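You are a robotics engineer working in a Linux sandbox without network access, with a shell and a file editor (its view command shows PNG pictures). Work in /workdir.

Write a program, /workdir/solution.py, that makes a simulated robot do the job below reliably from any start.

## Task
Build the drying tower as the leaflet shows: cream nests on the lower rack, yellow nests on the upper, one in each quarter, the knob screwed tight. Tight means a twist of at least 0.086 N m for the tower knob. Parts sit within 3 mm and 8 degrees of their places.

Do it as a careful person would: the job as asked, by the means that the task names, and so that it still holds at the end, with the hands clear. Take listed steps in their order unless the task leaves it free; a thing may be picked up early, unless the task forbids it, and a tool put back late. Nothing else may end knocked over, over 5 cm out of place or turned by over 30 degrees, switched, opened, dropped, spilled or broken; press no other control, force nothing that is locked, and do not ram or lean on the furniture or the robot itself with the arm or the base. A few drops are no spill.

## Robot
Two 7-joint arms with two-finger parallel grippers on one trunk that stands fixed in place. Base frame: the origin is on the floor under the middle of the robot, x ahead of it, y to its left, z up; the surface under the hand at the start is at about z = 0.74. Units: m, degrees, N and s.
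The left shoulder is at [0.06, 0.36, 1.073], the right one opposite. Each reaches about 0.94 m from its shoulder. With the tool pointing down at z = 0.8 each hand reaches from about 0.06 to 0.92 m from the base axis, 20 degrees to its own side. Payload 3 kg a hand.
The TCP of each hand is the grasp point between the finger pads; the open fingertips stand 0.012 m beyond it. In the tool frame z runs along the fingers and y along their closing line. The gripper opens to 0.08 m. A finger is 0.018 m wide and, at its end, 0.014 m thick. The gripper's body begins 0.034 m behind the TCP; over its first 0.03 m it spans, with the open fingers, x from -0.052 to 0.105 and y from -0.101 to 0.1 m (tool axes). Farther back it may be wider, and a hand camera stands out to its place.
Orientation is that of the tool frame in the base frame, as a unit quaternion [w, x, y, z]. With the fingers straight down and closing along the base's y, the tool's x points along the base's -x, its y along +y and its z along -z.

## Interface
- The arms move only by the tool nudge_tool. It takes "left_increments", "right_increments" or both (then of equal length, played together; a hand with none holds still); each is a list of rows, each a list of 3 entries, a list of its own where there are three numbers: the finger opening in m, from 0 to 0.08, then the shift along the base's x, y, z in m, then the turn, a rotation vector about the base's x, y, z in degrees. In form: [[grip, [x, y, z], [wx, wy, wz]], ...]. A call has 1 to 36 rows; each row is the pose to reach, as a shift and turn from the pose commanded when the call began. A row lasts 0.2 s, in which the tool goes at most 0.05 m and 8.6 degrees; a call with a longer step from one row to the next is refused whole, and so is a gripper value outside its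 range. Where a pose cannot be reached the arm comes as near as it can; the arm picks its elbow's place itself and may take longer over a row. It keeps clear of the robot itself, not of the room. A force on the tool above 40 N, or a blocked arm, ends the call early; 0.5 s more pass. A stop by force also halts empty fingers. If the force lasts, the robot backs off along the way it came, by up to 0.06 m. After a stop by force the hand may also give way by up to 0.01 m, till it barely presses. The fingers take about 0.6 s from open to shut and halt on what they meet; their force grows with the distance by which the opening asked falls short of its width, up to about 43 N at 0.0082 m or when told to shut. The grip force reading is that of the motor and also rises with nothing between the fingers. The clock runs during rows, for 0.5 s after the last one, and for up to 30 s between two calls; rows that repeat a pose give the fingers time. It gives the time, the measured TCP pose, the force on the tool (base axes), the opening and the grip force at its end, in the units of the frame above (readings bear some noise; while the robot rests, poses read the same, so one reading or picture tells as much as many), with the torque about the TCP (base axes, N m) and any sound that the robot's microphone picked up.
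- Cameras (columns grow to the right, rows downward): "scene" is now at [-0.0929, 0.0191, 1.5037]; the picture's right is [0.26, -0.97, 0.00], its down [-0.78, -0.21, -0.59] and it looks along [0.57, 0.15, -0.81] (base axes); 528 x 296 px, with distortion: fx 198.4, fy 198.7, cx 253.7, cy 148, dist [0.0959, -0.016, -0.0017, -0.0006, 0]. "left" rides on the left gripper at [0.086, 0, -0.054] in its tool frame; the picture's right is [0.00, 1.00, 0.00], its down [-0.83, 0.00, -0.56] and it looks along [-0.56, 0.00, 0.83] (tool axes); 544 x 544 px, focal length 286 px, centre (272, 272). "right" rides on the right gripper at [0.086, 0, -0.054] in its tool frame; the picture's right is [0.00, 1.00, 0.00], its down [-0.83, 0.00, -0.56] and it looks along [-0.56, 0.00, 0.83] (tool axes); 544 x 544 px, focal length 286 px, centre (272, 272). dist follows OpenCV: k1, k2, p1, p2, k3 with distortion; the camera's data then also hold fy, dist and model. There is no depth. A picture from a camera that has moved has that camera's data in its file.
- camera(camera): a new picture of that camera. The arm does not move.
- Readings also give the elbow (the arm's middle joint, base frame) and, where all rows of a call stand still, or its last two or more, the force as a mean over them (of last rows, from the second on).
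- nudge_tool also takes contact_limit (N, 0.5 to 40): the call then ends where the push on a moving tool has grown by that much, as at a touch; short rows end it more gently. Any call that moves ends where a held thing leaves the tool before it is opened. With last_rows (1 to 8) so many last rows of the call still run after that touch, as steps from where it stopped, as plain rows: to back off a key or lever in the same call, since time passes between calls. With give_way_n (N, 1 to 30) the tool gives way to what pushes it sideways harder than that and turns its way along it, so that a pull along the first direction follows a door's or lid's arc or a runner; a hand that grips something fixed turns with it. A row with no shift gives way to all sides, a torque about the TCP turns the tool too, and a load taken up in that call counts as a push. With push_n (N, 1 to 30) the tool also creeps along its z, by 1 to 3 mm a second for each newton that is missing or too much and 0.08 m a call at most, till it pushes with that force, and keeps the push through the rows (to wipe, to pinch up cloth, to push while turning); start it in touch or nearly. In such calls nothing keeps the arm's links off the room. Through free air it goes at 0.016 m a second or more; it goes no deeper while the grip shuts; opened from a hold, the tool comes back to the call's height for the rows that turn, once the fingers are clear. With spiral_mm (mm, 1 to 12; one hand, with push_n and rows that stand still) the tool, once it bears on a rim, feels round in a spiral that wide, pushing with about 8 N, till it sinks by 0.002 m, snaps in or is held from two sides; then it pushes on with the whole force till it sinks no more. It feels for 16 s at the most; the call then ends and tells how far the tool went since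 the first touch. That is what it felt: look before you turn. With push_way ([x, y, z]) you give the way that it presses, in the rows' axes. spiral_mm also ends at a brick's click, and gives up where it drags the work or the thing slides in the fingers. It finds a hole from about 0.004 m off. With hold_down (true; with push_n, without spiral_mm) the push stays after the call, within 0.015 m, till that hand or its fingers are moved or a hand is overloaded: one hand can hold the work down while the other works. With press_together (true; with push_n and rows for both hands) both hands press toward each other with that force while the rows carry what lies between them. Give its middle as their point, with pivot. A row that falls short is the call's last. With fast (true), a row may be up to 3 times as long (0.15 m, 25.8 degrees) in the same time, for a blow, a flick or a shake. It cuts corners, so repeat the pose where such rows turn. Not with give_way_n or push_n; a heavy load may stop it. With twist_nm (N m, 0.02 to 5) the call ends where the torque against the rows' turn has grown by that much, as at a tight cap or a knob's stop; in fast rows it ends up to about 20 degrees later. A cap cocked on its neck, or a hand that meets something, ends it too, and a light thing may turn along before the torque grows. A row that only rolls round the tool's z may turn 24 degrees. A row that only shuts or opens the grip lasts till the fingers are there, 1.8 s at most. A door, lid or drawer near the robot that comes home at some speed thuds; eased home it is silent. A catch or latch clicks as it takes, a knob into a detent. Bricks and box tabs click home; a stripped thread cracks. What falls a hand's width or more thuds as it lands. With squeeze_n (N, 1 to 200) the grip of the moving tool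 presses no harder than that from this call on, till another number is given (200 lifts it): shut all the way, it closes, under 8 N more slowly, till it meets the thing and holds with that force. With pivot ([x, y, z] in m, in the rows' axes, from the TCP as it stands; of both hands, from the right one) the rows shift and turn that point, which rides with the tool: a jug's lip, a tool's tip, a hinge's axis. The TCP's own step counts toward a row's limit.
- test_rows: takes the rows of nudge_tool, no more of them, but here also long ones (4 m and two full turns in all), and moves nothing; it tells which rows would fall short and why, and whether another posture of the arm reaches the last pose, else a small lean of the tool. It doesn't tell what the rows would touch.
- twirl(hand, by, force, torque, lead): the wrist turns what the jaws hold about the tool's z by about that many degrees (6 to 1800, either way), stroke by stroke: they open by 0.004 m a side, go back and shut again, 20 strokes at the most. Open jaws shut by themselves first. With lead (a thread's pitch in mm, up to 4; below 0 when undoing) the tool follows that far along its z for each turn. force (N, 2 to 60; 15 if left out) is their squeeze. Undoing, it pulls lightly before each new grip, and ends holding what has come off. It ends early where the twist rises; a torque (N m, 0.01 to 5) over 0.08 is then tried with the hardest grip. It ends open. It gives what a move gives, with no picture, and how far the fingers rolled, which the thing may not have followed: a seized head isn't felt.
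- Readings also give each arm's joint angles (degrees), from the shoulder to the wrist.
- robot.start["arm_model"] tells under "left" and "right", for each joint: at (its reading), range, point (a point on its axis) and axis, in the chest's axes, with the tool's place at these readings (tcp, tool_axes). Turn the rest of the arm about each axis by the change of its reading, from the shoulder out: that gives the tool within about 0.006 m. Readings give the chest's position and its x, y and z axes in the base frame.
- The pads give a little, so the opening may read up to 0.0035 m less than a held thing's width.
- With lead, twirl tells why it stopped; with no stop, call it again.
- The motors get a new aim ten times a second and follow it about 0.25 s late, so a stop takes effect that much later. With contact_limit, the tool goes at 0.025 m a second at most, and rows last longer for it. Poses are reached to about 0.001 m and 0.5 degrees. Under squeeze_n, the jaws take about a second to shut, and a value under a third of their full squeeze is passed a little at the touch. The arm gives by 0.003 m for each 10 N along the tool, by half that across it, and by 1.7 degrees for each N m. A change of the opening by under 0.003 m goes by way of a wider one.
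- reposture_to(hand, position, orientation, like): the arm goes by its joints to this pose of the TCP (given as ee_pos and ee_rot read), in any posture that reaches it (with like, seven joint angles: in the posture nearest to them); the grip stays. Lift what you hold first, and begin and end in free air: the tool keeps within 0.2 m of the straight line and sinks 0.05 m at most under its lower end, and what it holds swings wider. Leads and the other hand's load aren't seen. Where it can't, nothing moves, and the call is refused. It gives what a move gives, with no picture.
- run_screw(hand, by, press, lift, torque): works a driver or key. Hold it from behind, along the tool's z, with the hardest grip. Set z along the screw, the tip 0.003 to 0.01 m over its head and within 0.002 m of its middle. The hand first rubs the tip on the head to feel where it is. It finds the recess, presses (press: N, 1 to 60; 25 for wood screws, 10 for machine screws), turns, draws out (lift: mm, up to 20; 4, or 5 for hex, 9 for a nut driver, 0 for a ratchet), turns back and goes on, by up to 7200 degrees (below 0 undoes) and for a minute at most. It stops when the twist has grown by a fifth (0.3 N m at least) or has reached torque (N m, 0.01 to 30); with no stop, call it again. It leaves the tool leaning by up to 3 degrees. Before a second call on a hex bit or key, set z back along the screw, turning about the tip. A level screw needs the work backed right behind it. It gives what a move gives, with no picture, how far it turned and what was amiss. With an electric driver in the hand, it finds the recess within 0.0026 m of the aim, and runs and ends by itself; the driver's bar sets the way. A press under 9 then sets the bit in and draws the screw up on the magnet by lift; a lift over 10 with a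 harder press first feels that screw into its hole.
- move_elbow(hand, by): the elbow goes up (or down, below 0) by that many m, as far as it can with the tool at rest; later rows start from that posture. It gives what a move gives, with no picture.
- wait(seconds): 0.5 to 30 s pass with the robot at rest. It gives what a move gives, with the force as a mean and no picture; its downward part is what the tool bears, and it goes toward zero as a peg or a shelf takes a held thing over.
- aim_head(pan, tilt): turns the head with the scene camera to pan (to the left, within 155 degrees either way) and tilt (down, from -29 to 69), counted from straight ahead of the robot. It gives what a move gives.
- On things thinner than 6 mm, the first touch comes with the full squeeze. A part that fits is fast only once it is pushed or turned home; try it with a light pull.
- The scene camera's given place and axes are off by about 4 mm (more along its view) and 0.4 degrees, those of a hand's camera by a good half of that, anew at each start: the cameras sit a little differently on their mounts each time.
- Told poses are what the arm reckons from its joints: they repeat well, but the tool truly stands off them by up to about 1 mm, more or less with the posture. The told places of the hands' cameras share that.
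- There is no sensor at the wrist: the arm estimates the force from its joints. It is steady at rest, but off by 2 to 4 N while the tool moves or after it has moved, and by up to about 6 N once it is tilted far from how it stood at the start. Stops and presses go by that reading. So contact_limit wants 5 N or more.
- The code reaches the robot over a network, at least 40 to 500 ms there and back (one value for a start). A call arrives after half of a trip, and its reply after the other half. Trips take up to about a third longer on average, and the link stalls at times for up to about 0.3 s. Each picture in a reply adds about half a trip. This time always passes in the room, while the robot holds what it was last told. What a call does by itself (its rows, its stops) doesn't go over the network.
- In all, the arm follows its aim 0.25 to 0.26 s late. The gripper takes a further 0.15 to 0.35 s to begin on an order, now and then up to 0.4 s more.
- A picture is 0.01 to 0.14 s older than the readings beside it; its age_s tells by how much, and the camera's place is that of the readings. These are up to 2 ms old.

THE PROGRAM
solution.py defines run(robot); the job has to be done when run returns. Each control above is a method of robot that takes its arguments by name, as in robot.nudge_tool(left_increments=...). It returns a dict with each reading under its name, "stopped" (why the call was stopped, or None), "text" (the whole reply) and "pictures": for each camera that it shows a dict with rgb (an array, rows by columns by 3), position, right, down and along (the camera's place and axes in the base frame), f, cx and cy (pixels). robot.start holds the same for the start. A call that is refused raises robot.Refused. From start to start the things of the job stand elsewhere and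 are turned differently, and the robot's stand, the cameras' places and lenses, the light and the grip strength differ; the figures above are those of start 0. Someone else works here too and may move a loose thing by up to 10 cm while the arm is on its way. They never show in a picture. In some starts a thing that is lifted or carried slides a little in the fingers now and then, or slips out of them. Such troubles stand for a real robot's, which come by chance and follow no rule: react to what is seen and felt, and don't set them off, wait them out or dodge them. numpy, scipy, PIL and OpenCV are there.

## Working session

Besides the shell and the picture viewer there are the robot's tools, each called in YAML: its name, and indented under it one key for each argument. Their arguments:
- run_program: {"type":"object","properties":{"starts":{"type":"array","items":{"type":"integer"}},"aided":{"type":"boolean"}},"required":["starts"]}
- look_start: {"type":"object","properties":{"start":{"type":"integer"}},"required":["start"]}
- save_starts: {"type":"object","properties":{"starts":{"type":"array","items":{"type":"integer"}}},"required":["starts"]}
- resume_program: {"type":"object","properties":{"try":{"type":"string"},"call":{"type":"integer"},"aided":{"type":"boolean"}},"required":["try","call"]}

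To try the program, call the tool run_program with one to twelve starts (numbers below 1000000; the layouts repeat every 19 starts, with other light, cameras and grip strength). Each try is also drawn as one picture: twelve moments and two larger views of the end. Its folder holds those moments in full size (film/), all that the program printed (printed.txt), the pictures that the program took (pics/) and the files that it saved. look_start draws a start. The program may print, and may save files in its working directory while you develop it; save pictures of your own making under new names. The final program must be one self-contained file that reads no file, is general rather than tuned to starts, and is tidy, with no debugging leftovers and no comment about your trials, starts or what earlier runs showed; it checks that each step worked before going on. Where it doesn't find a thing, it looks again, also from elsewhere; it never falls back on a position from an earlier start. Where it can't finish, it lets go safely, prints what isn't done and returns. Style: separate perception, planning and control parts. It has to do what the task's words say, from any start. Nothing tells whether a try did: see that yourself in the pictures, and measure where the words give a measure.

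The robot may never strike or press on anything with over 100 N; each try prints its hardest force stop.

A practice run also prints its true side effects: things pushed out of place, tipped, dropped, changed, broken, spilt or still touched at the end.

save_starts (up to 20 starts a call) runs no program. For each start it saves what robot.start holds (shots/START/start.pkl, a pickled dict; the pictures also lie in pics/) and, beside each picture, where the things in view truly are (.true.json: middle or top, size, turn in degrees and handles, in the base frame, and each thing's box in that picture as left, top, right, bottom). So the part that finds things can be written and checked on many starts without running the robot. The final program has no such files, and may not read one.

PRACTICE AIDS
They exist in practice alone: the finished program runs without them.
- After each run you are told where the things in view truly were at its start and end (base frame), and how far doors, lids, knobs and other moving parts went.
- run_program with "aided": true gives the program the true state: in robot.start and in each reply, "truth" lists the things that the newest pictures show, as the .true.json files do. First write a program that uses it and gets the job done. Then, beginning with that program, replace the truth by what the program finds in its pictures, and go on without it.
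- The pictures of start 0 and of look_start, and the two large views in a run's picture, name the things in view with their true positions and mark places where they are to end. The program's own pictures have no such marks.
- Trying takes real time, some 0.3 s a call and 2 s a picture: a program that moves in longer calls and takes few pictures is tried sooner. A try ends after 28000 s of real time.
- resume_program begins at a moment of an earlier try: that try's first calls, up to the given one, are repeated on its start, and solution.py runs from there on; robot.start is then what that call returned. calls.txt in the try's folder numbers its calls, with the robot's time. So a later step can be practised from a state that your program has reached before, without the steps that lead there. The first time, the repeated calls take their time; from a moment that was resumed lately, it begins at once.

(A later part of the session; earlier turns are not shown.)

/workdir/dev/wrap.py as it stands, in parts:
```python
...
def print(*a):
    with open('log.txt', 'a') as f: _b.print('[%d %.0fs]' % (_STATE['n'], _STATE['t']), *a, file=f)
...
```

run_program:
  starts: [100,101,102,103,104,105,106,107,108,109,110,111]

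```text
start 100: the program ran to its end; ended at 950 s after 397 calls; force stops 0; side effects: none; picture: runs/029_start100/film.png
truly, at the start (base frame, m): tower foot middle [0.789, 0.085, 0.796], turned 158.0 degrees; pink mesh rack middle [0.538, 0.294, 0.75], turned 111.0 degrees; cream steamed nest middle [0.516, -0.069, 0.748], turned -159.0 degrees; cream steamed nest middle [0.718, -0.074, 0.748], turned -64.0 degrees; cream steamed nest middle [0.511, -0.288, 0.748], turned -122.0 degrees; cream steamed nest middle [0.772, -0.264, 0.748], turned -19.0 degrees; pink mesh rack middle [0.792, 0.34, 0.75], turned -80.0 degrees; yellow steamed nest middle [0.594, -0.155, 0.748], turned -161.0 degrees; yellow steamed nest middle [0.82, -0.148, 0.748], turned -175.0 degrees; yellow steamed nest middle [0.677, -0.185, 0.748], turned -112.0 degrees; yellow steamed nest middle [0.652, 0.037, 0.748], turned 0.0 degrees; bamboo spacer middle [0.628, 0.1, 0.757], turned 155.0 degrees; tower knob middle [0.545, 0.072, 0.757], turned -90.0 degrees; leaflet middle [1.034, 0.016, 0.873], turned -90.0 degrees; slotted ribbon die middle [0.59, 0.53, 0.747], turned -60.0 degrees
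truly, at the end (base frame, m): tower foot middle [0.654, 0.039, 0.796], turned 99.0 degrees; pink mesh rack middle [0.653, 0.039, 0.774], turned 32.0 degrees; cream steamed nest middle [0.705, 0.028, 0.776], turned 174.0 degrees; cream steamed nest middle [0.603, 0.051, 0.776], turned -85.0 degrees; cream steamed nest middle [0.642, -0.013, 0.776], turned -81.0 degrees; pink mesh rack middle [0.653, 0.039, 0.828], turned -148.0 degrees; yellow steamed nest middle [0.705, 0.026, 0.83], turned 156.0 degrees; yellow steamed nest middle [0.601, 0.052, 0.83], turned 172.0 degrees; yellow steamed nest middle [0.666, 0.09, 0.83], turned -175.0 degrees; yellow steamed nest middle [0.641, -0.012, 0.83], turned -143.0 degrees; tower knob middle [0.654, 0.039, 0.855], turned 168.0 degrees; slotted ribbon die middle [0.59, 0.53, 0.747], turned -60.0 degrees; brass noodle die middle [0.55, 0.61, 0.747], turned -90.0 degrees; lock ring middle [0.55, 0.7, 0.748], turned -90.0 degrees; ribbed sleeve middle [0.7, 0.53, 0.759], turned -90.0 degrees
Moving a yellow nest aside.
Moving a spacer aside.
Moving the foot to where both hands can work on it.
Trouble: the foot is not where it was.
Moving the foot to where both hands can work on it.
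A cream nest lies 0.7 mm from its place.
A cream nest lies 0.5 mm from its place.
A cream nest lies 0.4 mm from its place.
A cream nest lies 0.6 mm from its place.
Moving a knob aside.
A yellow nest lies 1.3 mm from its place.
A yellow nest lies 0.8 mm from its place.
A yellow nest lies 0.5 mm from its place.
Bringing a yellow nest nearer.
A yellow nest lies 1.6 mm from its place.
The tower is built and its knob is tight.

start 101: the program ran to its end; ended at 2169 s after 851 calls; force stops 0; side effects: none; picture: runs/029_start101/film.png
truly, at the start (base frame, m): tower foot middle [0.679, -0.023, 0.796], turned 88.0 degrees; pink mesh rack middle [0.525, 0.304, 0.75], turned -84.0 degrees; cream steamed nest middle [0.455, -0.1, 0.748], turned 88.0 degrees; cream steamed nest middle [0.611, -0.299, 0.748], turned -102.0 degrees; cream steamed nest middle [0.519, -0.231, 0.748], turned -106.0 degrees; cream steamed nest middle [0.532, 0.103, 0.748], turned -4.0 degrees; pink mesh rack middle [0.738, 0.271, 0.75], turned -73.0 degrees; yellow steamed nest middle [0.781, -0.22, 0.748], turned -22.0 degrees; yellow steamed nest middle [0.436, -0.243, 0.748], turned -40.0 degrees; yellow steamed nest middle [0.802, -0.001, 0.748], turned -124.0 degrees; yellow steamed nest middle [0.814, -0.11, 0.748], turned -105.0 degrees; bamboo spacer middle [0.615, -0.147, 0.757], turned -177.0 degrees; tower knob middle [0.43, 0.025, 0.757], turned -27.0 degrees; ribbed sleeve middle [0.65, 0.53, 0.759], turned -90.0 degrees; slotted ribbon die middle [0.54, 0.53, 0.747], turned -60.0 degrees; lid middle [0.738, -0.65, 0.888], turned -90.0 degrees
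truly, at the end (base frame, m): tower foot middle [0.678, -0.024, 0.796], turned 83.0 degrees; pink mesh rack middle [0.678, -0.023, 0.774], turned -94.0 degrees; cream steamed nest middle [0.639, -0.058, 0.776], turned 69.0 degrees; cream steamed nest middle [0.644, 0.016, 0.776], turned -21.0 degrees; cream steamed nest middle [0.713, -0.063, 0.776], turned -53.0 degrees; pink mesh rack middle [0.678, -0.023, 0.828], turned -4.0 degrees; yellow steamed nest middle [0.718, 0.011, 0.83], turned -50.0 degrees; yellow steamed nest middle [0.713, -0.063, 0.83], turned -48.0 degrees; yellow steamed nest middle [0.643, 0.015, 0.83], turned -102.0 degrees; yellow steamed nest middle [0.638, -0.057, 0.83], turned -54.0 degrees; tower knob middle [0.678, -0.024, 0.855], turned -44.0 degrees; slotted ribbon die middle [0.54, 0.53, 0.747], turned -60.0 degrees; brass noodle die middle [0.5, 0.61, 0.747], turned -90.0 degrees; ribbed sleeve middle [0.65, 0.53, 0.759], turned -90.0 degrees; lock ring middle [0.5, 0.7, 0.748], turned -90.0 degrees
Moving a yellow nest aside.
Moving a yellow nest aside.
Trouble: the rack slipped out of the fingers.
A cream nest lies 1.5 mm from its place.
A cream nest lies 0.9 mm from its place.
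Trouble: the cream nest slipped out of the fingers.
A cream nest lies 1.0 mm from its place.
A cream nest lies 1.4 mm from its place.
Trouble: the cream nest slipped out of the fingers.
A cream nest lies 1.5 mm from its place.
A cream nest lies 1.0 mm from its place.
Trouble: the cream nest slipped out of the fingers.
A cream nest lies 1.5 mm from its place.
A cream nest lies 1.1 mm from its place.
A cream nest lies 1.4 mm from its place.
Trouble: something is in the way of the cream nest.
A cream nest lies 1.4 mm from its place.
A cream nest lies 1.4 mm from its place.
A cream nest lies 0.5 mm from its place.
Trouble: the cream nest slipped out of the fingers.
A cream nest lies 0.6 mm from its place.
A cream nest lies 1.4 mm from its place.
A cream nest lies 1.5 mm from its place.
A cream nest lies 1.1 mm from its place.
Trouble: the spacer slipped out of the fingers.
A cream nest lies 1.4 mm from its place.
A cream nest lies 0.8 mm from its place.
A cream nest lies 0.7 mm from its place.
A cream nest lies 1.4 mm from its place.
Moving a spacer aside.
Trouble: the fingers shut to 0 mm, not on the spacer.
A cream nest lies 0.9 mm from its place.
A cream nest lies 1.5 mm from its place.
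A cream nest lies 0.8 mm from its place.
A cream nest lies 1.5 mm from its place.
Moving a spacer aside.
Trouble: the hand touched something on its way to the spacer.
A cream nest lies 1.1 mm from its place.
A cream nest lies 1.3 mm from its place.
A cream nest lies 0.7 mm from its place.
A cream nest lies 1.6 mm from its place.
Moving a spacer aside.
A cream nest lies 0.7 mm from its place.
A cream nest lies 0.9 mm from its place.
A cream nest lies 1.6 mm from its place.
A cream nest lies 1.4 mm from its place.
A yellow nest lies 1.9 mm from its place.
A yellow nest lies 0.3 mm from its place.
A yellow nest lies 1.9 mm from its place.
A yellow nest lies 0.8 mm from its place.
A yellow nest lies 0.5 mm from its place.
A yellow nest lies 2.4 mm from its place.
A yellow nest lies 0.4 mm from its place.
The tower is built and its knob is tight.

start 102: the program ran to its end; ended at 791 s after 332 calls; force stops 0; side effects: none; picture: runs/029_start102/film.png
truly, at the start (base frame, m): tower foot middle [0.642, -0.087, 0.796], turned 98.0 degrees; pink mesh rack middle [0.416, 0.223, 0.75], turned -93.0 degrees; cream steamed nest middle [0.505, 0.031, 0.748], turned 106.0 degrees; cream steamed nest middle [0.46, -0.053, 0.748], turned -34.0 degrees; cream steamed nest middle [0.527, -0.341, 0.748], turned -123.0 degrees; cream steamed nest middle [0.69, -0.28, 0.748], turned -153.0 degrees; pink mesh rack middle [0.653, 0.142, 0.75], turned -90.0 degrees; yellow steamed nest middle [0.362, -0.039, 0.748], turned 133.0 degrees; yellow steamed nest middle [0.438, -0.384, 0.748], turned 166.0 degrees; yellow steamed nest middle [0.609, -0.356, 0.748], turned 179.0 degrees; yellow steamed nest middle [0.501, -0.227, 0.748], turned 149.0 degrees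; bamboo spacer middle [0.376, 0.036, 0.757], turned -107.0 degrees; tower knob middle [0.421, -0.234, 0.757], turned -95.0 degrees; lid middle [0.638, -0.75, 0.888], turned -90.0 degrees; ribbed sleeve middle [0.55, 0.43, 0.759], turned -90.0 degrees; sample tin middle [0.638, -0.75, 0.84], turned -90.0 degrees
truly, at the end (base frame, m): tower foot middle [0.643, -0.088, 0.796], turned 98.0 degrees; pink mesh rack middle [0.643, -0.089, 0.828], turned -89.0 degrees; cream steamed nest middle [0.605, -0.126, 0.776], turned 35.0 degrees; cream steamed nest middle [0.606, -0.052, 0.776], turned -148.0 degrees; cream steamed nest middle [0.681, -0.125, 0.776], turned -167.0 degrees; pink mesh rack middle [0.643, -0.089, 0.774], turned -89.0 degrees; yellow steamed nest middle [0.679, -0.051, 0.83], turned 125.0 degrees; yellow steamed nest middle [0.682, -0.126, 0.83], turned -178.0 degrees; yellow steamed nest middle [0.605, -0.052, 0.83], turned 174.0 degrees; yellow steamed nest middle [0.606, -0.127, 0.83], turned 135.0 degrees; tower knob middle [0.643, -0.088, 0.855], turned -112.0 degrees; slotted ribbon die middle [0.44, 0.43, 0.747], turned -60.0 degrees; brass noodle die middle [0.4, 0.51, 0.747], turned -90.0 degrees; ribbed sleeve middle [0.55, 0.43, 0.759], turned -90.0 degrees; lock ring middle [0.4, 0.6, 0.748], turned -90.0 degrees; pipe barrel middle [0.62, 0.52, 0.792], turned -90.0 degrees
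A cream nest lies 2.3 mm from its place.
A cream nest lies 0.8 mm from its place.
A cream nest lies 0.9 mm from its place.
A cream nest lies 0.5 mm from its place.
A cream nest lies 0.1 mm from its place.
A yellow nest lies 1.5 mm from its place.
A yellow nest lies 0.9 mm from its place.
A yellow nest lies 0.7 mm from its place.
Bringing a yellow nest nearer.
A yellow nest lies 1.6 mm from its place.
The tower is built and its knob is tight.

start 103: the program ran to its end; ended at 1199 s after 470 calls; force stops 0; side effects: none; picture: runs/029_start103/film.png
truly, at the start (base frame, m): tower foot middle [0.63, 0.0, 0.796], turned -112.0 degrees; pink mesh rack middle [0.58, 0.251, 0.75], turned -86.0 degrees; cream steamed nest middle [0.485, -0.141, 0.748], turned -21.0 degrees; cream steamed nest middle [0.631, -0.361, 0.748], turned -119.0 degrees; cream steamed nest middle [0.712, -0.258, 0.748], turned -91.0 degrees; cream steamed nest middle [0.774, -0.028, 0.748], turned 15.0 degrees; pink mesh rack middle [0.793, 0.205, 0.75], turned 5.0 degrees; yellow steamed nest middle [0.647, -0.161, 0.748], turned 168.0 degrees; yellow steamed nest middle [0.529, -0.242, 0.748], turned 177.0 degrees; yellow steamed nest middle [0.783, -0.196, 0.748], turned 84.0 degrees; yellow steamed nest middle [0.905, -0.299, 0.748], turned 74.0 degrees; bamboo spacer middle [0.488, -0.057, 0.757], turned 37.0 degrees; tower knob middle [0.636, -0.276, 0.757], turned -138.0 degrees; slotted ribbon die middle [0.59, 0.48, 0.747], turned -60.0 degrees
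truly, at the end (base frame, m): tower foot middle [0.622, -0.005, 0.796], turned -115.0 degrees; pink mesh rack middle [0.622, -0.005, 0.828], turned -3.0 degrees; cream steamed nest middle [0.657, -0.044, 0.776], turned -97.0 degrees; cream steamed nest middle [0.587, 0.033, 0.776], turned -128.0 degrees; cream steamed nest middle [0.584, -0.042, 0.776], turned 95.0 degrees; pink mesh rack middle [0.622, -0.005, 0.774], turned -2.0 degrees; yellow steamed nest middle [0.658, -0.044, 0.83], turned 50.0 degrees; yellow steamed nest middle [0.663, 0.03, 0.83], turned -171.0 degrees; yellow steamed nest middle [0.588, 0.034, 0.83], turned 85.0 degrees; yellow steamed nest middle [0.585, -0.04, 0.83], turned 7.0 degrees; tower knob middle [0.622, -0.005, 0.855], turned -172.0 degrees; brass noodle die middle [0.55, 0.56, 0.747], turned -90.0 degrees; slotted ribbon die middle [0.59, 0.48, 0.747], turned -60.0 degrees; lock ring middle [0.55, 0.65, 0.748], turned -90.0 degrees; ribbed sleeve middle [0.7, 0.48, 0.759], turned -90.0 degrees
Moving a cream nest aside.
Trouble: the cream nest is not where it was.
Trouble: the rack slipped out of the fingers.
A cream nest lies 1.5 mm from its place.
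A cream nest lies 1.0 mm from its place.
A cream nest lies 1.0 mm from its place.
A cream nest lies 2.7 mm from its place.
A cream nest lies 0.9 mm from its place.
Trouble: the yellow nest slipped out of the fingers.
A yellow nest lies 2.5 mm from its place.
A yellow nest lies 0.6 mm from its place.
A yellow nest lies 0.4 mm from its place.
A yellow nest lies 3.2 mm from its place.
A yellow nest lies 1.0 mm from its place.
Bringing a yellow nest nearer.
A yellow nest lies 1.9 mm from its place.
A yellow nest lies 1.1 mm from its place.
The tower is built and its knob is tight.

start 104: the program ran to its end; ended at 873 s after 327 calls; force stops 0; side effects: none; picture: runs/029_start104/film.png
truly, at the start (base frame, m): tower foot middle [0.548, 0.047, 0.796], turned -95.0 degrees; pink mesh rack middle [0.414, 0.372, 0.75], turned -12.0 degrees; cream steamed nest middle [0.41, 0.019, 0.748], turned 159.0 degrees; cream steamed nest middle [0.684, -0.118, 0.748], turned 107.0 degrees; cream steamed nest middle [0.45, -0.242, 0.748], turned 160.0 degrees; cream steamed nest middle [0.73, -0.233, 0.748], turned 68.0 degrees; pink mesh rack middle [0.652, 0.284, 0.75], turned -91.0 degrees; yellow steamed nest middle [0.632, -0.211, 0.748], turned 3.0 degrees; yellow steamed nest middle [0.451, -0.089, 0.748], turned 15.0 degrees; yellow steamed nest middle [0.365, -0.238, 0.748], turned -97.0 degrees; yellow steamed nest middle [0.583, -0.083, 0.748], turned -168.0 degrees; bamboo spacer middle [0.518, 0.194, 0.757], turned 167.0 degrees; tower knob middle [0.391, 0.133, 0.757], turned 37.0 degrees; ribbed sleeve middle [0.55, 0.53, 0.759], turned -90.0 degrees; slotted ribbon die middle [0.44, 0.53, 0.747], turned -60.0 degrees; leaflet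 middle [0.869, 0.05, 0.873], turned -90.0 degrees
truly, at the end (base frame, m): tower foot middle [0.547, 0.043, 0.796], turned -127.0 degrees; pink mesh rack middle [0.547, 0.043, 0.828], turned -32.0 degrees; cream steamed nest middle [0.559, -0.008, 0.776], turned 21.0 degrees; cream steamed nest middle [0.496, 0.03, 0.776], turned 72.0 degrees; pink mesh rack middle [0.547, 0.043, 0.774], turned -121.0 degrees; yellow steamed nest middle [0.534, 0.094, 0.83], turned -23.0 degrees; yellow steamed nest middle [0.495, 0.031, 0.83], turned 128.0 degrees; yellow steamed nest middle [0.558, -0.009, 0.83], turned -124.0 degrees; yellow steamed nest middle [0.597, 0.055, 0.83], turned 115.0 degrees; tower knob middle [0.547, 0.043, 0.855], turned -9.0 degrees; slotted ribbon die middle [0.44, 0.53, 0.747], turned -60.0 degrees; brass noodle die middle [0.4, 0.61, 0.747], turned -90.0 degrees; ribbed sleeve middle [0.55, 0.53, 0.759], turned -90.0 degrees; lid middle [0.638, -0.65, 0.888], turned -90.0 degrees; sample tin middle [0.638, -0.65, 0.84], turned -90.0 degrees; lock ring middle [0.4, 0.7, 0.748], turned -90.0 degrees
A cream nest lies 1.4 mm from its place.
A cream nest lies 0.4 mm from its place.
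A cream nest lies 0.8 mm from its place.
A cream nest lies 2.3 mm from its place.
A cream nest lies 0.7 mm from its place.
Moving a yellow nest aside.
A yellow nest lies 1.4 mm from its place.
A yellow nest lies 0.5 mm from its place.
A yellow nest lies 0.8 mm from its place.
A yellow nest lies 1.2 mm from its place.
The tower is built and its knob is tight.

start 105: the program ran to its end; ended at 1182 s after 457 calls; force stops 0; side effects: none; picture: runs/029_start105/film.png
truly, at the start (base frame, m): tower foot middle [0.628, 0.185, 0.796], turned -12.0 degrees; pink mesh rack middle [0.518, 0.468, 0.75], turned -94.0 degrees; cream steamed nest middle [0.488, -0.002, 0.748], turned -26.0 degrees; cream steamed nest middle [0.764, 0.02, 0.748], turned 64.0 degrees; cream steamed nest middle [0.687, -0.078, 0.748], turned -68.0 degrees; cream steamed nest middle [0.768, 0.163, 0.748], turned -135.0 degrees; pink mesh rack middle [0.772, 0.464, 0.75], turned -81.0 degrees; yellow steamed nest middle [0.576, 0.023, 0.748], turned 158.0 degrees; yellow steamed nest middle [0.524, -0.12, 0.748], turned -53.0 degrees; yellow steamed nest middle [0.673, 0.016, 0.748], turned -102.0 degrees; yellow steamed nest middle [0.751, -0.155, 0.748], turned 176.0 degrees; bamboo spacer middle [0.457, 0.263, 0.757], turned -104.0 degrees; tower knob middle [0.475, 0.15, 0.757], turned 3.0 degrees
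truly, at the end (base frame, m): pink mesh rack middle [0.59, 0.13, 0.774], turned -97.0 degrees; cream steamed nest middle [0.549, 0.097, 0.776], turned -137.0 degrees; pink mesh rack middle [0.591, 0.129, 0.828], turned -97.0 degrees; yellow steamed nest middle [0.549, 0.096, 0.83], turned 146.0 degrees; yellow steamed nest middle [0.632, 0.161, 0.83], turned -65.0 degrees; yellow steamed nest middle [0.624, 0.087, 0.83], turned -113.0 degrees; yellow steamed nest middle [0.559, 0.171, 0.83], turned 163.0 degrees; tower knob middle [0.59, 0.129, 0.855], turned -62.0 degrees; slotted ribbon die middle [0.54, 0.63, 0.747], turned -60.0 degrees; lid middle [0.738, -0.55, 0.888], turned -90.0 degrees; brass noodle die middle [0.5, 0.71, 0.747], turned -90.0 degrees; sample tin middle [0.738, -0.55, 0.84], turned -90.0 degrees; ribbed sleeve middle [0.65, 0.63, 0.759], turned -90.0 degrees
Moving a yellow nest aside.
Moving the foot to where both hands can work on it.
A cream nest lies 2.3 mm from its place.
A cream nest lies 0.5 mm from its place.
A cream nest lies 0.4 mm from its place.
A cream nest lies 1.0 mm from its place.
A cream nest lies 0.6 mm from its place.
Moving a yellow nest aside.
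Moving a knob aside.
Trouble: the rack slipped out of the fingers.
A cream nest lies 0.6 mm from its place.
A cream nest lies 0.4 mm from its place.
A cream nest lies 0.9 mm from its place.
A cream nest lies 0.6 mm from its place.
A yellow nest lies 3.2 mm from its place.
A yellow nest lies 1.0 mm from its place.
A yellow nest lies 0.7 mm from its place.
A yellow nest lies 0.6 mm from its place.
A yellow nest lies 1.0 mm from its place.
The tower is built and its knob is tight.

start 106: the program ran to its end; ended at 1017 s after 425 calls; force stops 0; side effects: none; picture: runs/029_start106/film.png
truly, at the start (base frame, m): tower foot middle [0.55, 0.063, 0.796], turned -76.0 degrees; pink mesh rack middle [0.369, 0.381, 0.75], turned 4.0 degrees; cream steamed nest middle [0.621, -0.064, 0.748], turned 1.0 degrees; cream steamed nest middle [0.361, -0.152, 0.748], turned 142.0 degrees; cream steamed nest middle [0.472, -0.287, 0.748], turned 29.0 degrees; cream steamed nest middle [0.651, -0.261, 0.748], turned -113.0 degrees; pink mesh rack middle [0.584, 0.37, 0.75], turned 3.0 degrees; yellow steamed nest middle [0.327, 0.147, 0.748], turned -51.0 degrees; yellow steamed nest middle [0.415, 0.056, 0.748], turned -80.0 degrees; yellow steamed nest middle [0.368, -0.256, 0.748], turned -16.0 degrees; yellow steamed nest middle [0.447, -0.106, 0.748], turned 76.0 degrees; bamboo spacer middle [0.427, 0.166, 0.757], turned 65.0 degrees; tower knob middle [0.398, -0.033, 0.757], turned -132.0 degrees; lid middle [0.808, -0.55, 1.067], turned -80.0 degrees; sunflower oil bottle middle [0.808, -0.55, 0.936], turned -80.0 degrees; ribbed sleeve middle [0.5, 0.53, 0.759], turned -90.0 degrees
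truly, at the end (base frame, m): tower foot middle [0.549, 0.062, 0.796], turned -79.0 degrees; pink mesh rack middle [0.549, 0.062, 0.828], turned 86.0 degrees; cream steamed nest middle [0.51, 0.027, 0.776], turned 83.0 degrees; cream steamed nest middle [0.515, 0.102, 0.776], turned -82.0 degrees; pink mesh rack middle [0.549, 0.062, 0.774], turned -4.0 degrees; yellow steamed nest middle [0.588, 0.096, 0.83], turned -66.0 degrees; yellow steamed nest middle [0.584, 0.023, 0.83], turned -8.0 degrees; yellow steamed nest middle [0.51, 0.027, 0.83], turned -5.0 degrees; yellow steamed nest middle [0.515, 0.101, 0.83], turned 108.0 degrees; tower knob middle [0.549, 0.062, 0.855], turned -151.0 degrees; slotted ribbon die middle [0.39, 0.53, 0.747], turned -60.0 degrees; ribbed sleeve middle [0.5, 0.53, 0.759], turned -90.0 degrees; lid middle [0.588, -0.65, 0.888], turned -90.0 degrees; brass noodle die middle [0.35, 0.61, 0.747], turned -90.0 degrees; sample tin middle [0.588, -0.65, 0.84], turned -90.0 degrees; pipe barrel middle [0.57, 0.62, 0.792], turned -90.0 degrees
A cream nest lies 0.5 mm from its place.
A cream nest lies 0.6 mm from its place.
A cream nest lies 1.3 mm from its place.
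A cream nest lies 0.1 mm from its place.
Moving a yellow nest aside.
Bringing a rack nearer.
A yellow nest lies 2.2 mm from its place.
A yellow nest lies 0.6 mm from its place.
A yellow nest lies 0.5 mm from its place.
Trouble: the yellow nest slipped out of the fingers.
A yellow nest lies 0.6 mm from its place.
A yellow nest lies 0.5 mm from its place.
A yellow nest lies 0.9 mm from its place.
A yellow nest lies 2.1 mm from its place.
A yellow nest lies 0.2 mm from its place.
The tower is built and its knob is tight.

start 107: the program ran to its end; ended at 826 s after 322 calls; force stops 0; side effects: none; picture: runs/029_start107/film.png
truly, at the start (base frame, m): tower foot middle [0.569, 0.068, 0.796], turned 92.0 degrees; pink mesh rack middle [0.519, 0.291, 0.75], turned 39.0 degrees; cream steamed nest middle [0.45, -0.166, 0.748], turned 17.0 degrees; cream steamed nest middle [0.743, -0.209, 0.748], turned 6.0 degrees; cream steamed nest middle [0.591, -0.233, 0.748], turned 3.0 degrees; cream steamed nest middle [0.682, -0.289, 0.748], turned -77.0 degrees; pink mesh rack middle [0.771, 0.327, 0.75], turned 87.0 degrees; yellow steamed nest middle [0.789, 0.007, 0.748], turned 162.0 degrees; yellow steamed nest middle [0.513, -0.278, 0.748], turned -110.0 degrees; yellow steamed nest middle [0.666, -0.19, 0.748], turned -101.0 degrees; yellow steamed nest middle [0.844, -0.265, 0.748], turned -41.0 degrees; bamboo spacer middle [0.548, -0.091, 0.757], turned 51.0 degrees; tower knob middle [0.698, -0.117, 0.757], turned 150.0 degrees; slotted ribbon die middle [0.54, 0.53, 0.747], turned -60.0 degrees; ribbed sleeve middle [0.65, 0.53, 0.759], turned -90.0 degrees; lid middle [0.738, -0.65, 0.888], turned -90.0 degrees
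truly, at the end (base frame, m): tower foot middle [0.568, 0.066, 0.796], turned 95.0 degrees; pink mesh rack middle [0.569, 0.066, 0.774], turned 4.0 degrees; cream steamed nest middle [0.534, 0.028, 0.776], turned 74.0 degrees; cream steamed nest middle [0.529, 0.101, 0.776], turned -37.0 degrees; pink mesh rack middle [0.568, 0.066, 0.828], turned 93.0 degrees; yellow steamed nest middle [0.533, 0.027, 0.83], turned 51.0 degrees; yellow steamed nest middle [0.53, 0.102, 0.83], turned -102.0 degrees; yellow steamed nest middle [0.603, 0.106, 0.83], turned -93.0 degrees; yellow steamed nest middle [0.608, 0.032, 0.83], turned -17.0 degrees; tower knob middle [0.568, 0.066, 0.855], turned 131.0 degrees; slotted ribbon die middle [0.54, 0.53, 0.747], turned -60.0 degrees; brass noodle die middle [0.5, 0.61, 0.747], turned -90.0 degrees; ribbed sleeve middle [0.65, 0.53, 0.759], turned -90.0 degrees; lock ring middle [0.5, 0.7, 0.748], turned -90.0 degrees; lid middle [0.738, -0.65, 0.888], turned -90.0 degrees
A cream nest lies 0.9 mm from its place.
A cream nest lies 0.6 mm from its place.
A cream nest lies 0.9 mm from its place.
A cream nest lies 1.1 mm from its place.
A yellow nest lies 0.9 mm from its place.
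A yellow nest lies 0.8 mm from its place.
Bringing a yellow nest nearer.
A yellow nest lies 1.0 mm from its place.
Bringing a yellow nest nearer.
A yellow nest lies 0.1 mm from its place.
The tower is built and its knob is tight.

start 108: the program ran to its end; ended at 795 s after 312 calls; force stops 0; side effects: none; picture: runs/029_start108/film.png
truly, at the start (base frame, m): tower foot middle [0.51, 0.04, 0.796], turned 175.0 degrees; pink mesh rack middle [0.417, 0.278, 0.75], turned -88.0 degrees; cream steamed nest middle [0.444, -0.267, 0.748], turned -135.0 degrees; cream steamed nest middle [0.735, -0.258, 0.748], turned -8.0 degrees; cream steamed nest middle [0.38, -0.05, 0.748], turned -15.0 degrees; cream steamed nest middle [0.671, -0.101, 0.748], turned 69.0 degrees; pink mesh rack middle [0.635, 0.246, 0.75], turned -72.0 degrees; yellow steamed nest middle [0.648, -0.185, 0.748], turned 98.0 degrees; yellow steamed nest middle [0.522, -0.142, 0.748], turned -31.0 degrees; yellow steamed nest middle [0.564, -0.267, 0.748], turned -88.0 degrees; yellow steamed nest middle [0.679, 0.025, 0.748], turned -113.0 degrees; bamboo spacer middle [0.404, -0.123, 0.757], turned 63.0 degrees; tower knob middle [0.351, 0.092, 0.757], turned 73.0 degrees; leaflet middle [0.882, 0.02, 0.873], turned -90.0 degrees; sunflower oil bottle middle [0.858, -0.55, 0.936], turned -80.0 degrees
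truly, at the end (base frame, m): pink mesh rack middle [0.506, 0.041, 0.774], turned -97.0 degrees; cream steamed nest middle [0.465, 0.009, 0.776], turned 133.0 degrees; pink mesh rack middle [0.507, 0.042, 0.828], turned -97.0 degrees; yellow steamed nest middle [0.473, 0.083, 0.83], turned 46.0 degrees; yellow steamed nest middle [0.548, 0.075, 0.83], turned -64.0 degrees; yellow steamed nest middle [0.538, 0.0, 0.83], turned -100.0 degrees; yellow steamed nest middle [0.465, 0.01, 0.83], turned -36.0 degrees; tower knob middle [0.507, 0.041, 0.855], turned 50.0 degrees; slotted ribbon die middle [0.44, 0.53, 0.747], turned -60.0 degrees; brass noodle die middle [0.4, 0.61, 0.747], turned -90.0 degrees; ribbed sleeve middle [0.55, 0.53, 0.759], turned -90.0 degrees; lid middle [0.638, -0.65, 0.888], turned -90.0 degrees; sample tin middle [0.638, -0.65, 0.84], turned -90.0 degrees; lock ring middle [0.4, 0.7, 0.748], turned -90.0 degrees; pipe barrel middle [0.62, 0.62, 0.792], turned -90.0 degrees
A cream nest lies 0.9 mm from its place.
A cream nest lies 0.8 mm from its place.
A cream nest lies 1.3 mm from its place.
A cream nest lies 1.9 mm from its place.
A cream nest lies 0.3 mm from its place.
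A yellow nest lies 0.7 mm from its place.
A yellow nest lies 0.4 mm from its place.
A yellow nest lies 0.7 mm from its place.
A yellow nest lies 0.6 mm from its place.
The tower is built and its knob is tight.

start 109: the program ran to its end; ended at 833 s after 368 calls; force stops 0; side effects: none; picture: runs/029_start109/film.png
truly, at the start (base frame, m): tower foot middle [0.592, 0.154, 0.796], turned -85.0 degrees; pink mesh rack middle [0.477, 0.462, 0.75], turned -85.0 degrees; cream steamed nest middle [0.438, -0.099, 0.748], turned -74.0 degrees; cream steamed nest middle [0.577, -0.102, 0.748], turned -154.0 degrees; cream steamed nest middle [0.646, -0.199, 0.748], turned 3.0 degrees; cream steamed nest middle [0.751, -0.018, 0.748], turned -87.0 degrees; pink mesh rack middle [0.692, 0.405, 0.75], turned -86.0 degrees; yellow steamed nest middle [0.471, -0.009, 0.748], turned 107.0 degrees; yellow steamed nest middle [0.462, 0.129, 0.748], turned 81.0 degrees; yellow steamed nest middle [0.742, 0.087, 0.748], turned -173.0 degrees; yellow steamed nest middle [0.779, -0.168, 0.748], turned -93.0 degrees; bamboo spacer middle [0.726, 0.246, 0.757], turned 152.0 degrees; tower knob middle [0.454, 0.227, 0.757], turned 23.0 degrees; slotted ribbon die middle [0.49, 0.63, 0.747], turned -60.0 degrees
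truly, at the end (base frame, m): pink mesh rack middle [0.587, 0.122, 0.828], turned -115.0 degrees; cream steamed nest middle [0.538, 0.103, 0.776], turned -93.0 degrees; pink mesh rack middle [0.587, 0.122, 0.774], turned -114.0 degrees; yellow steamed nest middle [0.569, 0.172, 0.83], turned 147.0 degrees; yellow steamed nest middle [0.637, 0.139, 0.83], turned 111.0 degrees; yellow steamed nest middle [0.607, 0.072, 0.83], turned 82.0 degrees; yellow steamed nest middle [0.538, 0.104, 0.83], turned -72.0 degrees; tower knob middle [0.587, 0.122, 0.855], turned -17.0 degrees; lid middle [0.688, -0.55, 0.888], turned -90.0 degrees; slotted ribbon die middle [0.49, 0.63, 0.747], turned -60.0 degrees; sample tin middle [0.688, -0.55, 0.84], turned -90.0 degrees; brass noodle die middle [0.45, 0.71, 0.747], turned -90.0 degrees; ribbed sleeve middle [0.6, 0.63, 0.759], turned -90.0 degrees
Moving a yellow nest aside.
Moving the foot to where both hands can work on it.
A cream nest lies 0.5 mm from its place.
A cream nest lies 0.4 mm from its place.
A cream nest lies 0.6 mm from its place.
A cream nest lies 0.9 mm from its place.
Moving a yellow nest aside.
A yellow nest lies 1.7 mm from its place.
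A yellow nest lies 1.7 mm from its place.
A yellow nest lies 0.4 mm from its place.
A yellow nest lies 1.5 mm from its place.
A yellow nest lies 1.6 mm from its place.
The tower is built and its knob is tight.

start 110: the program ran to its end; ended at 1100 s after 491 calls; force stops 0; side effects: none; picture: runs/029_start110/film.png
truly, at the start (base frame, m): tower foot middle [0.726, 0.095, 0.796], turned 170.0 degrees; pink mesh rack middle [0.524, 0.42, 0.75], turned -94.0 degrees; cream steamed nest middle [0.727, -0.04, 0.748], turned -96.0 degrees; cream steamed nest middle [0.676, -0.166, 0.748], turned 97.0 degrees; cream steamed nest middle [0.658, -0.254, 0.748], turned -60.0 degrees; cream steamed nest middle [0.592, 0.195, 0.748], turned 134.0 degrees; pink mesh rack middle [0.753, 0.356, 0.75], turned -88.0 degrees; yellow steamed nest middle [0.611, -0.047, 0.748], turned -110.0 degrees; yellow steamed nest middle [0.588, -0.136, 0.748], turned 38.0 degrees; yellow steamed nest middle [0.75, -0.137, 0.748], turned -7.0 degrees; yellow steamed nest middle [0.868, -0.157, 0.748], turned -68.0 degrees; bamboo spacer middle [0.585, 0.046, 0.757], turned 173.0 degrees; tower knob middle [0.513, -0.152, 0.757], turned -126.0 degrees; ribbed sleeve middle [0.65, 0.58, 0.759], turned -90.0 degrees; lid middle [0.958, -0.5, 1.067], turned -80.0 degrees; slotted ribbon die middle [0.54, 0.58, 0.747], turned -60.0 degrees
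truly, at the end (base frame, m): tower foot middle [0.58, 0.071, 0.796], turned 168.0 degrees; pink mesh rack middle [0.581, 0.071, 0.828], turned -92.0 degrees; cream steamed nest middle [0.545, 0.109, 0.776], turned -77.0 degrees; cream steamed nest middle [0.542, 0.034, 0.776], turned 97.0 degrees; pink mesh rack middle [0.58, 0.071, 0.774], turned -92.0 degrees; yellow steamed nest middle [0.545, 0.11, 0.83], turned -97.0 degrees; yellow steamed nest middle [0.542, 0.035, 0.83], turned 41.0 degrees; yellow steamed nest middle [0.62, 0.105, 0.83], turned 5.0 degrees; yellow steamed nest middle [0.617, 0.034, 0.83], turned -164.0 degrees; tower knob middle [0.58, 0.071, 0.855], turned -143.0 degrees; slotted ribbon die middle [0.54, 0.58, 0.747], turned -60.0 degrees; brass noodle die middle [0.5, 0.66, 0.747], turned -90.0 degrees; ribbed sleeve middle [0.65, 0.58, 0.759], turned -90.0 degrees; lid middle [0.738, -0.6, 0.888], turned -90.0 degrees
Moving a spacer aside.
Moving the foot to where both hands can work on it.
A cream nest lies 1.9 mm from its place.
A cream nest lies 1.7 mm from its place.
A cream nest lies 0.7 mm from its place.
A cream nest lies 1.8 mm from its place.
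A cream nest lies 1.2 mm from its place.
A cream nest lies 0.8 mm from its place.
A cream nest lies 0.7 mm from its place.
Moving a yellow nest aside.
Trouble: the yellow nest has moved.
A cream nest lies 1.2 mm from its place.
A cream nest lies 0.8 mm from its place.
A cream nest lies 0.7 mm from its place.
A cream nest lies 1.0 mm from its place.
Moving a yellow nest aside.
A yellow nest lies 1.1 mm from its place.
A yellow nest lies 1.9 mm from its place.
A yellow nest lies 1.2 mm from its place.
A yellow nest lies 1.1 mm from its place.
Bringing a yellow nest nearer.
A yellow nest lies 0.8 mm from its place.
The tower is built and its knob is tight.

start 111: the program ran to its end; ended at 900 s after 355 calls; force stops 0; side effects: none; picture: runs/029_start111/film.png
truly, at the start (base frame, m): tower foot middle [0.618, -0.036, 0.796], turned -97.0 degrees; pink mesh rack middle [0.523, 0.24, 0.75], turned 96.0 degrees; cream steamed nest middle [0.57, -0.317, 0.748], turned 180.0 degrees; cream steamed nest middle [0.728, -0.204, 0.748], turned -25.0 degrees; cream steamed nest middle [0.841, -0.284, 0.748], turned -116.0 degrees; cream steamed nest middle [0.475, -0.17, 0.748], turned -30.0 degrees; pink mesh rack middle [0.742, 0.277, 0.75], turned -1.0 degrees; yellow steamed nest middle [0.739, -0.309, 0.748], turned -142.0 degrees; yellow steamed nest middle [0.586, -0.222, 0.748], turned -73.0 degrees; yellow steamed nest middle [0.661, -0.354, 0.748], turned 1.0 degrees; yellow steamed nest middle [0.745, -0.037, 0.748], turned 74.0 degrees; bamboo spacer middle [0.469, 0.01, 0.757], turned 126.0 degrees; tower knob middle [0.462, -0.057, 0.757], turned 162.0 degrees; lid middle [0.738, -0.7, 0.888], turned -90.0 degrees; sample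 tin middle [0.738, -0.7, 0.84], turned -90.0 degrees
truly, at the end (base frame, m): tower foot middle [0.619, -0.038, 0.796], turned -104.0 degrees; pink mesh rack middle [0.619, -0.038, 0.774], turned 83.0 degrees; cream steamed nest middle [0.652, -0.079, 0.776], turned -172.0 degrees; cream steamed nest middle [0.586, 0.005, 0.776], turned -26.0 degrees; cream steamed nest middle [0.579, -0.07, 0.776], turned 43.0 degrees; pink mesh rack middle [0.619, -0.038, 0.828], turned -7.0 degrees; yellow steamed nest middle [0.652, -0.079, 0.83], turned 157.0 degrees; yellow steamed nest middle [0.66, -0.006, 0.83], turned -94.0 degrees; yellow steamed nest middle [0.579, -0.07, 0.83], turned -61.0 degrees; yellow steamed nest middle [0.586, 0.004, 0.83], turned -27.0 degrees; tower knob middle [0.619, -0.038, 0.855], turned 142.0 degrees; slotted ribbon die middle [0.54, 0.48, 0.747], turned -60.0 degrees; brass noodle die middle [0.5, 0.56, 0.747], turned -90.0 degrees; lock ring middle [0.5, 0.65, 0.748], turned -90.0 degrees; ribbed sleeve middle [0.65, 0.48, 0.759], turned -90.0 degrees
A cream nest lies 3.2 mm from its place.
A cream nest lies 0.7 mm from its place.
A cream nest lies 1.7 mm from its place.
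A cream nest lies 0.8 mm from its place.
Bringing a cream nest nearer.
A cream nest lies 1.1 mm from its place.
Moving a yellow nest aside.
A yellow nest lies 2.8 mm from its place.
A yellow nest lies 0.4 mm from its place.
A yellow nest lies 0.4 mm from its place.
A yellow nest lies 0.3 mm from its place.
A yellow nest lies 0.8 mm from its place.
The tower is built and its knob is tight.
```

```bash
cd /workdir && ls runs/029_start101; cat > /tmp/chk.py <<'EOF'
import numpy as np
D={100:((.6535,.039),32,[(.705,.028),(.603,.051),(.642,-.013),(.705,.026),(.601,.052),(.666,.09),(.641,-.012)]),
101:((.678,-.0235),-94,[(.639,-.058),(.644,.016),(.713,-.063),(.718,.011),(.713,-.063),(.643,.015),(.638,-.057)]),
102:((.643,-.0885),-89,[(.605,-.126),(.606,-.052),(.681,-.125),(.679,-.051),(.682,-.126),(.605,-.052),(.606,-.127)]),
103:((.622,-.005),-2.5,[(.657,-.044),(.587,.033),(.584,-.042),(.658,-.044),(.663,.03),(.588,.034),(.585,-.04)]),
104:((.547,.043),-31.5,[(.559,-.008),(.496,.03),(.534,.094),(.495,.031),(.558,-.009),(.597,.055)]),
105:((.5903,.1293),-97,[(.549,.097),(.549,.096),(.632,.161),(.624,.087),(.559,.171)]),
106:((.549,.062),-4,[(.51,.027),(.515,.102),(.588,.096),(.584,.023),(.51,.027),(.515,.101)]),
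107:((.5683,.066),3.5,[(.534,.028),(.529,.101),(.533,.027),(.53,.102),(.603,.106),(.608,.032)]),
108:((.5067,.0413),-97,[(.465,.009),(.473,.083),(.548,.075),(.538,0),(.465,.01)]),
109:((.587,.122),-114.5,[(.538,.103),(.569,.172),(.637,.139),(.607,.072),(.538,.104)]),
110:((.5803,.071),-92,[(.545,.109),(.542,.034),(.545,.11),(.542,.035),(.62,.105),(.617,.034)]),
111:((.619,-.038),83,[(.652,-.079),(.586,.005),(.579,-.07),(.652,-.079),(.66,-.006),(.579,-.07),(.586,.004)])}
for s,(c,y,N) in D.items():
    a=np.radians(y+45+90*np.arange(4)); P=np.array(c)+.0525*np.c_[np.cos(a),np.sin(a)]
    print(s,[round(1000*float(np.linalg.norm(P-n,axis=1).min()),1) for n in N])
EOF
python3 /tmp/chk.py; for r in 017 023 029; do cat runs/${r}_*/log.txt runs/${r}_*/printed.txt 2>/dev/null | grep -o "lies [0-9.]* mm" | awk -v r=$r '{n++; if($2>1.7)k++; if($2>2.5)j++} END{print r,n,k,j}'; done; cat runs/029_start101/calls.txt | grep -n -i "left the\|stop" | head -30
```

```text
calls.txt
film
film.png
pics
printed.txt
solution.py
100 [0.9, 0.7, 0.9, 1.2, 1.8, 0.7, 0.7]
101 [0.6, 0.5, 0.6, 0.4, 0.6, 1.3, 1.0]
102 [1.6, 0.8, 0.2, 0.5, 1.6, 0.2, 0.9]
103 [0.6, 0.8, 1.7, 0.6, 2.3, 1.5, 1.8]
104 [0.3, 0.7, 0.7, 1.0, 1.6, 1.1]
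105 [0.1, 1.0, 0.7, 1.7, 1.1]
106 [0.8, 0.6, 0.8, 0.8, 0.8, 0.8]
107 [1.4, 0.2, 0.6, 1.6, 0.7, 0.9]
108 [0.3, 1.4, 1.4, 1.0, 1.1]
109 [0.6, 0.9, 1.6, 1.8, 0.4]
110 [0.6, 1.2, 0.8, 0.2, 2.2, 1.7]
111 [0.8, 1.8, 1.4, 0.8, 0.5, 1.4, 0.9]
017 130 29 5
023 279 31 13
029 155 19 5
```

View /workdir/runs/029_start101/film.png

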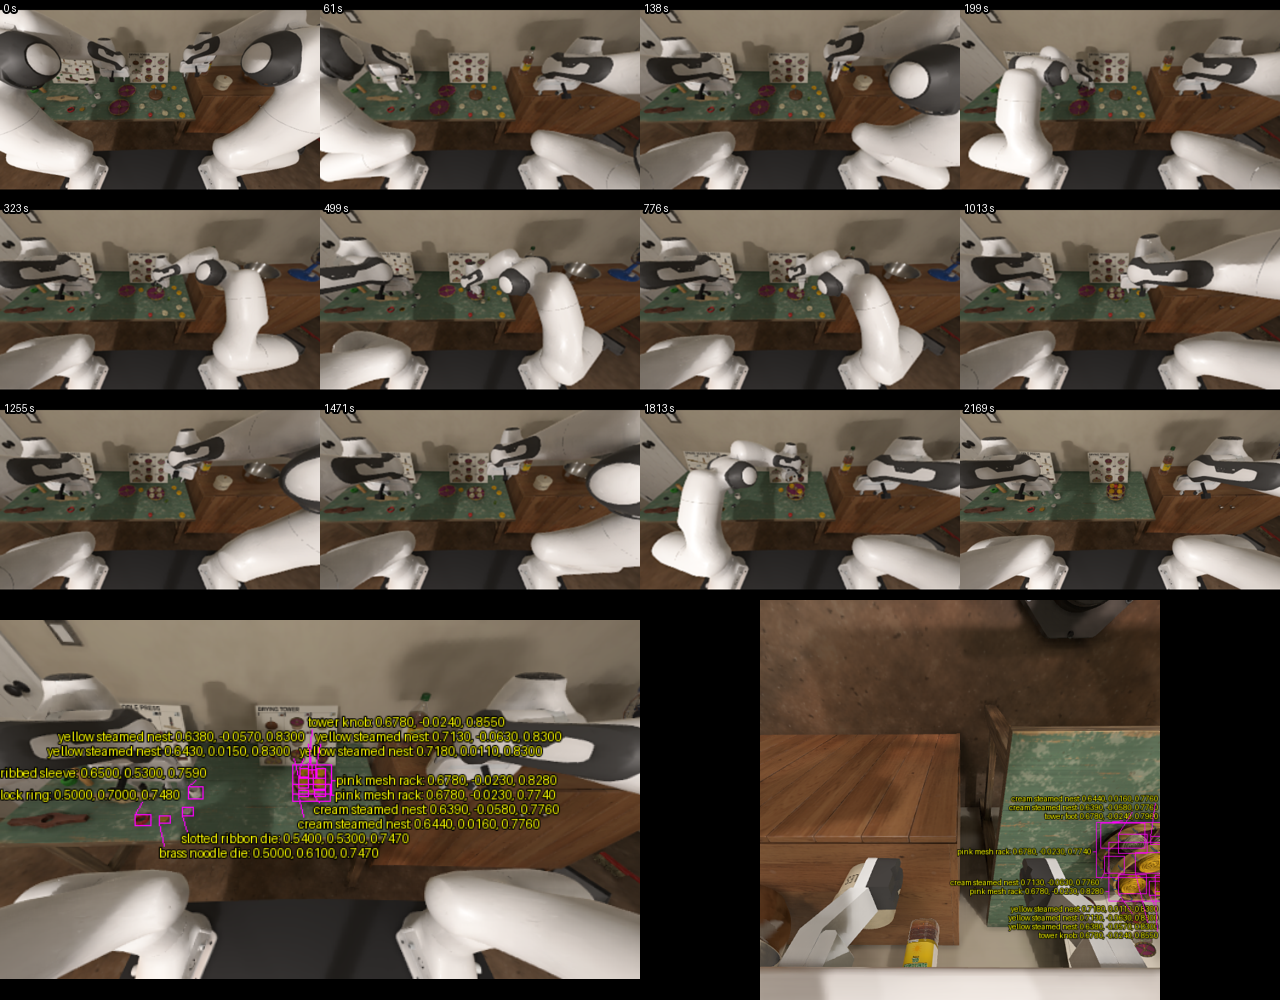

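```bash
cd /workdir && head -5 runs/029_start101/calls.txt | cut -c1-250; sed -n '95,104p' runs/029_start101/calls.txt | cut -c1-250; awk '{print $3,$4}' runs/029_start101/calls.txt | sort | uniq -c | sort -rn | head; ls runs/029_start101/pics | grep png | wc -l; cat runs/029_start101/pics/$(ls runs/029_start101/pics | grep json | sed -n 30p); cat dev/wrap.py
```

```text
1 3.5 s nudge_tool
2 6.7 s nudge_tool
3 7.0 s camera
4 10.6 s nudge_tool
5 10.9 s camera
95 234.2 s nudge_tool
96 234.5 s camera
97 243.9 s nudge_tool
98 248.8 s nudge_tool
99 250.2 s nudge_tool
100 250.5 s camera
101 254.8 s nudge_tool
102 255.1 s camera
103 257.1 s nudge_tool
104 259.5 s nudge_tool
    597 s nudge_tool
    215 s camera
     36 s reposture_to
      3 s twirl
218
{"position": [0.5752, -0.1421, 1.1352], "right": [-0.002, 1.0, 0.0018], "down": [0.8282, 0.0007, 0.5604], "along": [0.5604, 0.0026, -0.8282], "f": 286.5, "cx": 272.0, "cy": 272.0, "age_s": 0.038}

# ---------------- development wrapper ----------------
import pickle as _pk, builtins as _b, time as _t, traceback as _tb
_LOG = []; _STATE = {'t': 0, 'n': 0}
def print(*a):
    with open('log.txt', 'a') as f: _b.print('[%d %.0fs]' % (_STATE['n'], _STATE['t']), *a, file=f)
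class _Rec:
    def __init__(s, robot): s._r = robot; s.start = robot.start; s.Refused = robot.Refused; s._keep('start', {}, robot.start)
    def _keep(s, name, kw, r):
        q = {k: v for k, v in r.items() if k != 'pictures'}
        q['pictures'] = {c: {k: v for k, v in p.items() if k != 'rgb'} for c, p in (r.get('pictures') or {}).items()}
        _LOG.append((name, kw, q)); _STATE['n'] = len(_LOG) - 1; _STATE['t'] = r.get('time_s', _STATE['t'])
        if r.get('stopped') and 'as much as was asked' not in r['stopped']: print('STOPPED', name, r['stopped'])
    def __getattr__(s, name):
        def call(**kw):
            r = getattr(s._r, name)(**kw); s._keep(name, kw, r); return r
        return call
_run = run
def run(robot):
    t0 = _t.process_time()
    try: _run(_Rec(robot))
    except Exception: print(_tb.format_exc())
    finally: _pk.dump(_LOG, open('calls.pkl', 'wb'))
    L = open('log.txt').read().splitlines()
    _b.print('troubles', sum('Trouble:' in l for l in L), '|', L[-1][:150], '| cpu %.0f' % (_t.process_time() - t0))
def _after(owner, name, say):
    inner = getattr(owner, name) if owner else globals()[name]
    def outer(*a, **k):
        r = inner(*a, **k); say(r, *a); return r
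    setattr(owner, name, outer) if owner else globals().update({name: outer})
_after(Builder, 'take_stock', lambda r, b, *_: print('stock', [(p.kind.name[:3], *p.pos.round(3).tolist()) for p in b.world.loose], [k.name for k in b.world.lost]))
_after(None, 'find_any_way_up', lambda p, kind, spot, *_: print('fallen', kind.name, spot.round(3), p and (p.middle.round(4), p.axis.round(2))))
_after(Builder, 'meet_rod', lambda r, b, arm, *_: print(f'The {arm.load.kind.name} went {r * 1000:.1f} mm down the rod.'))
_after(Arm, 'feel_round', lambda *_: print('SPIRAL'))
```

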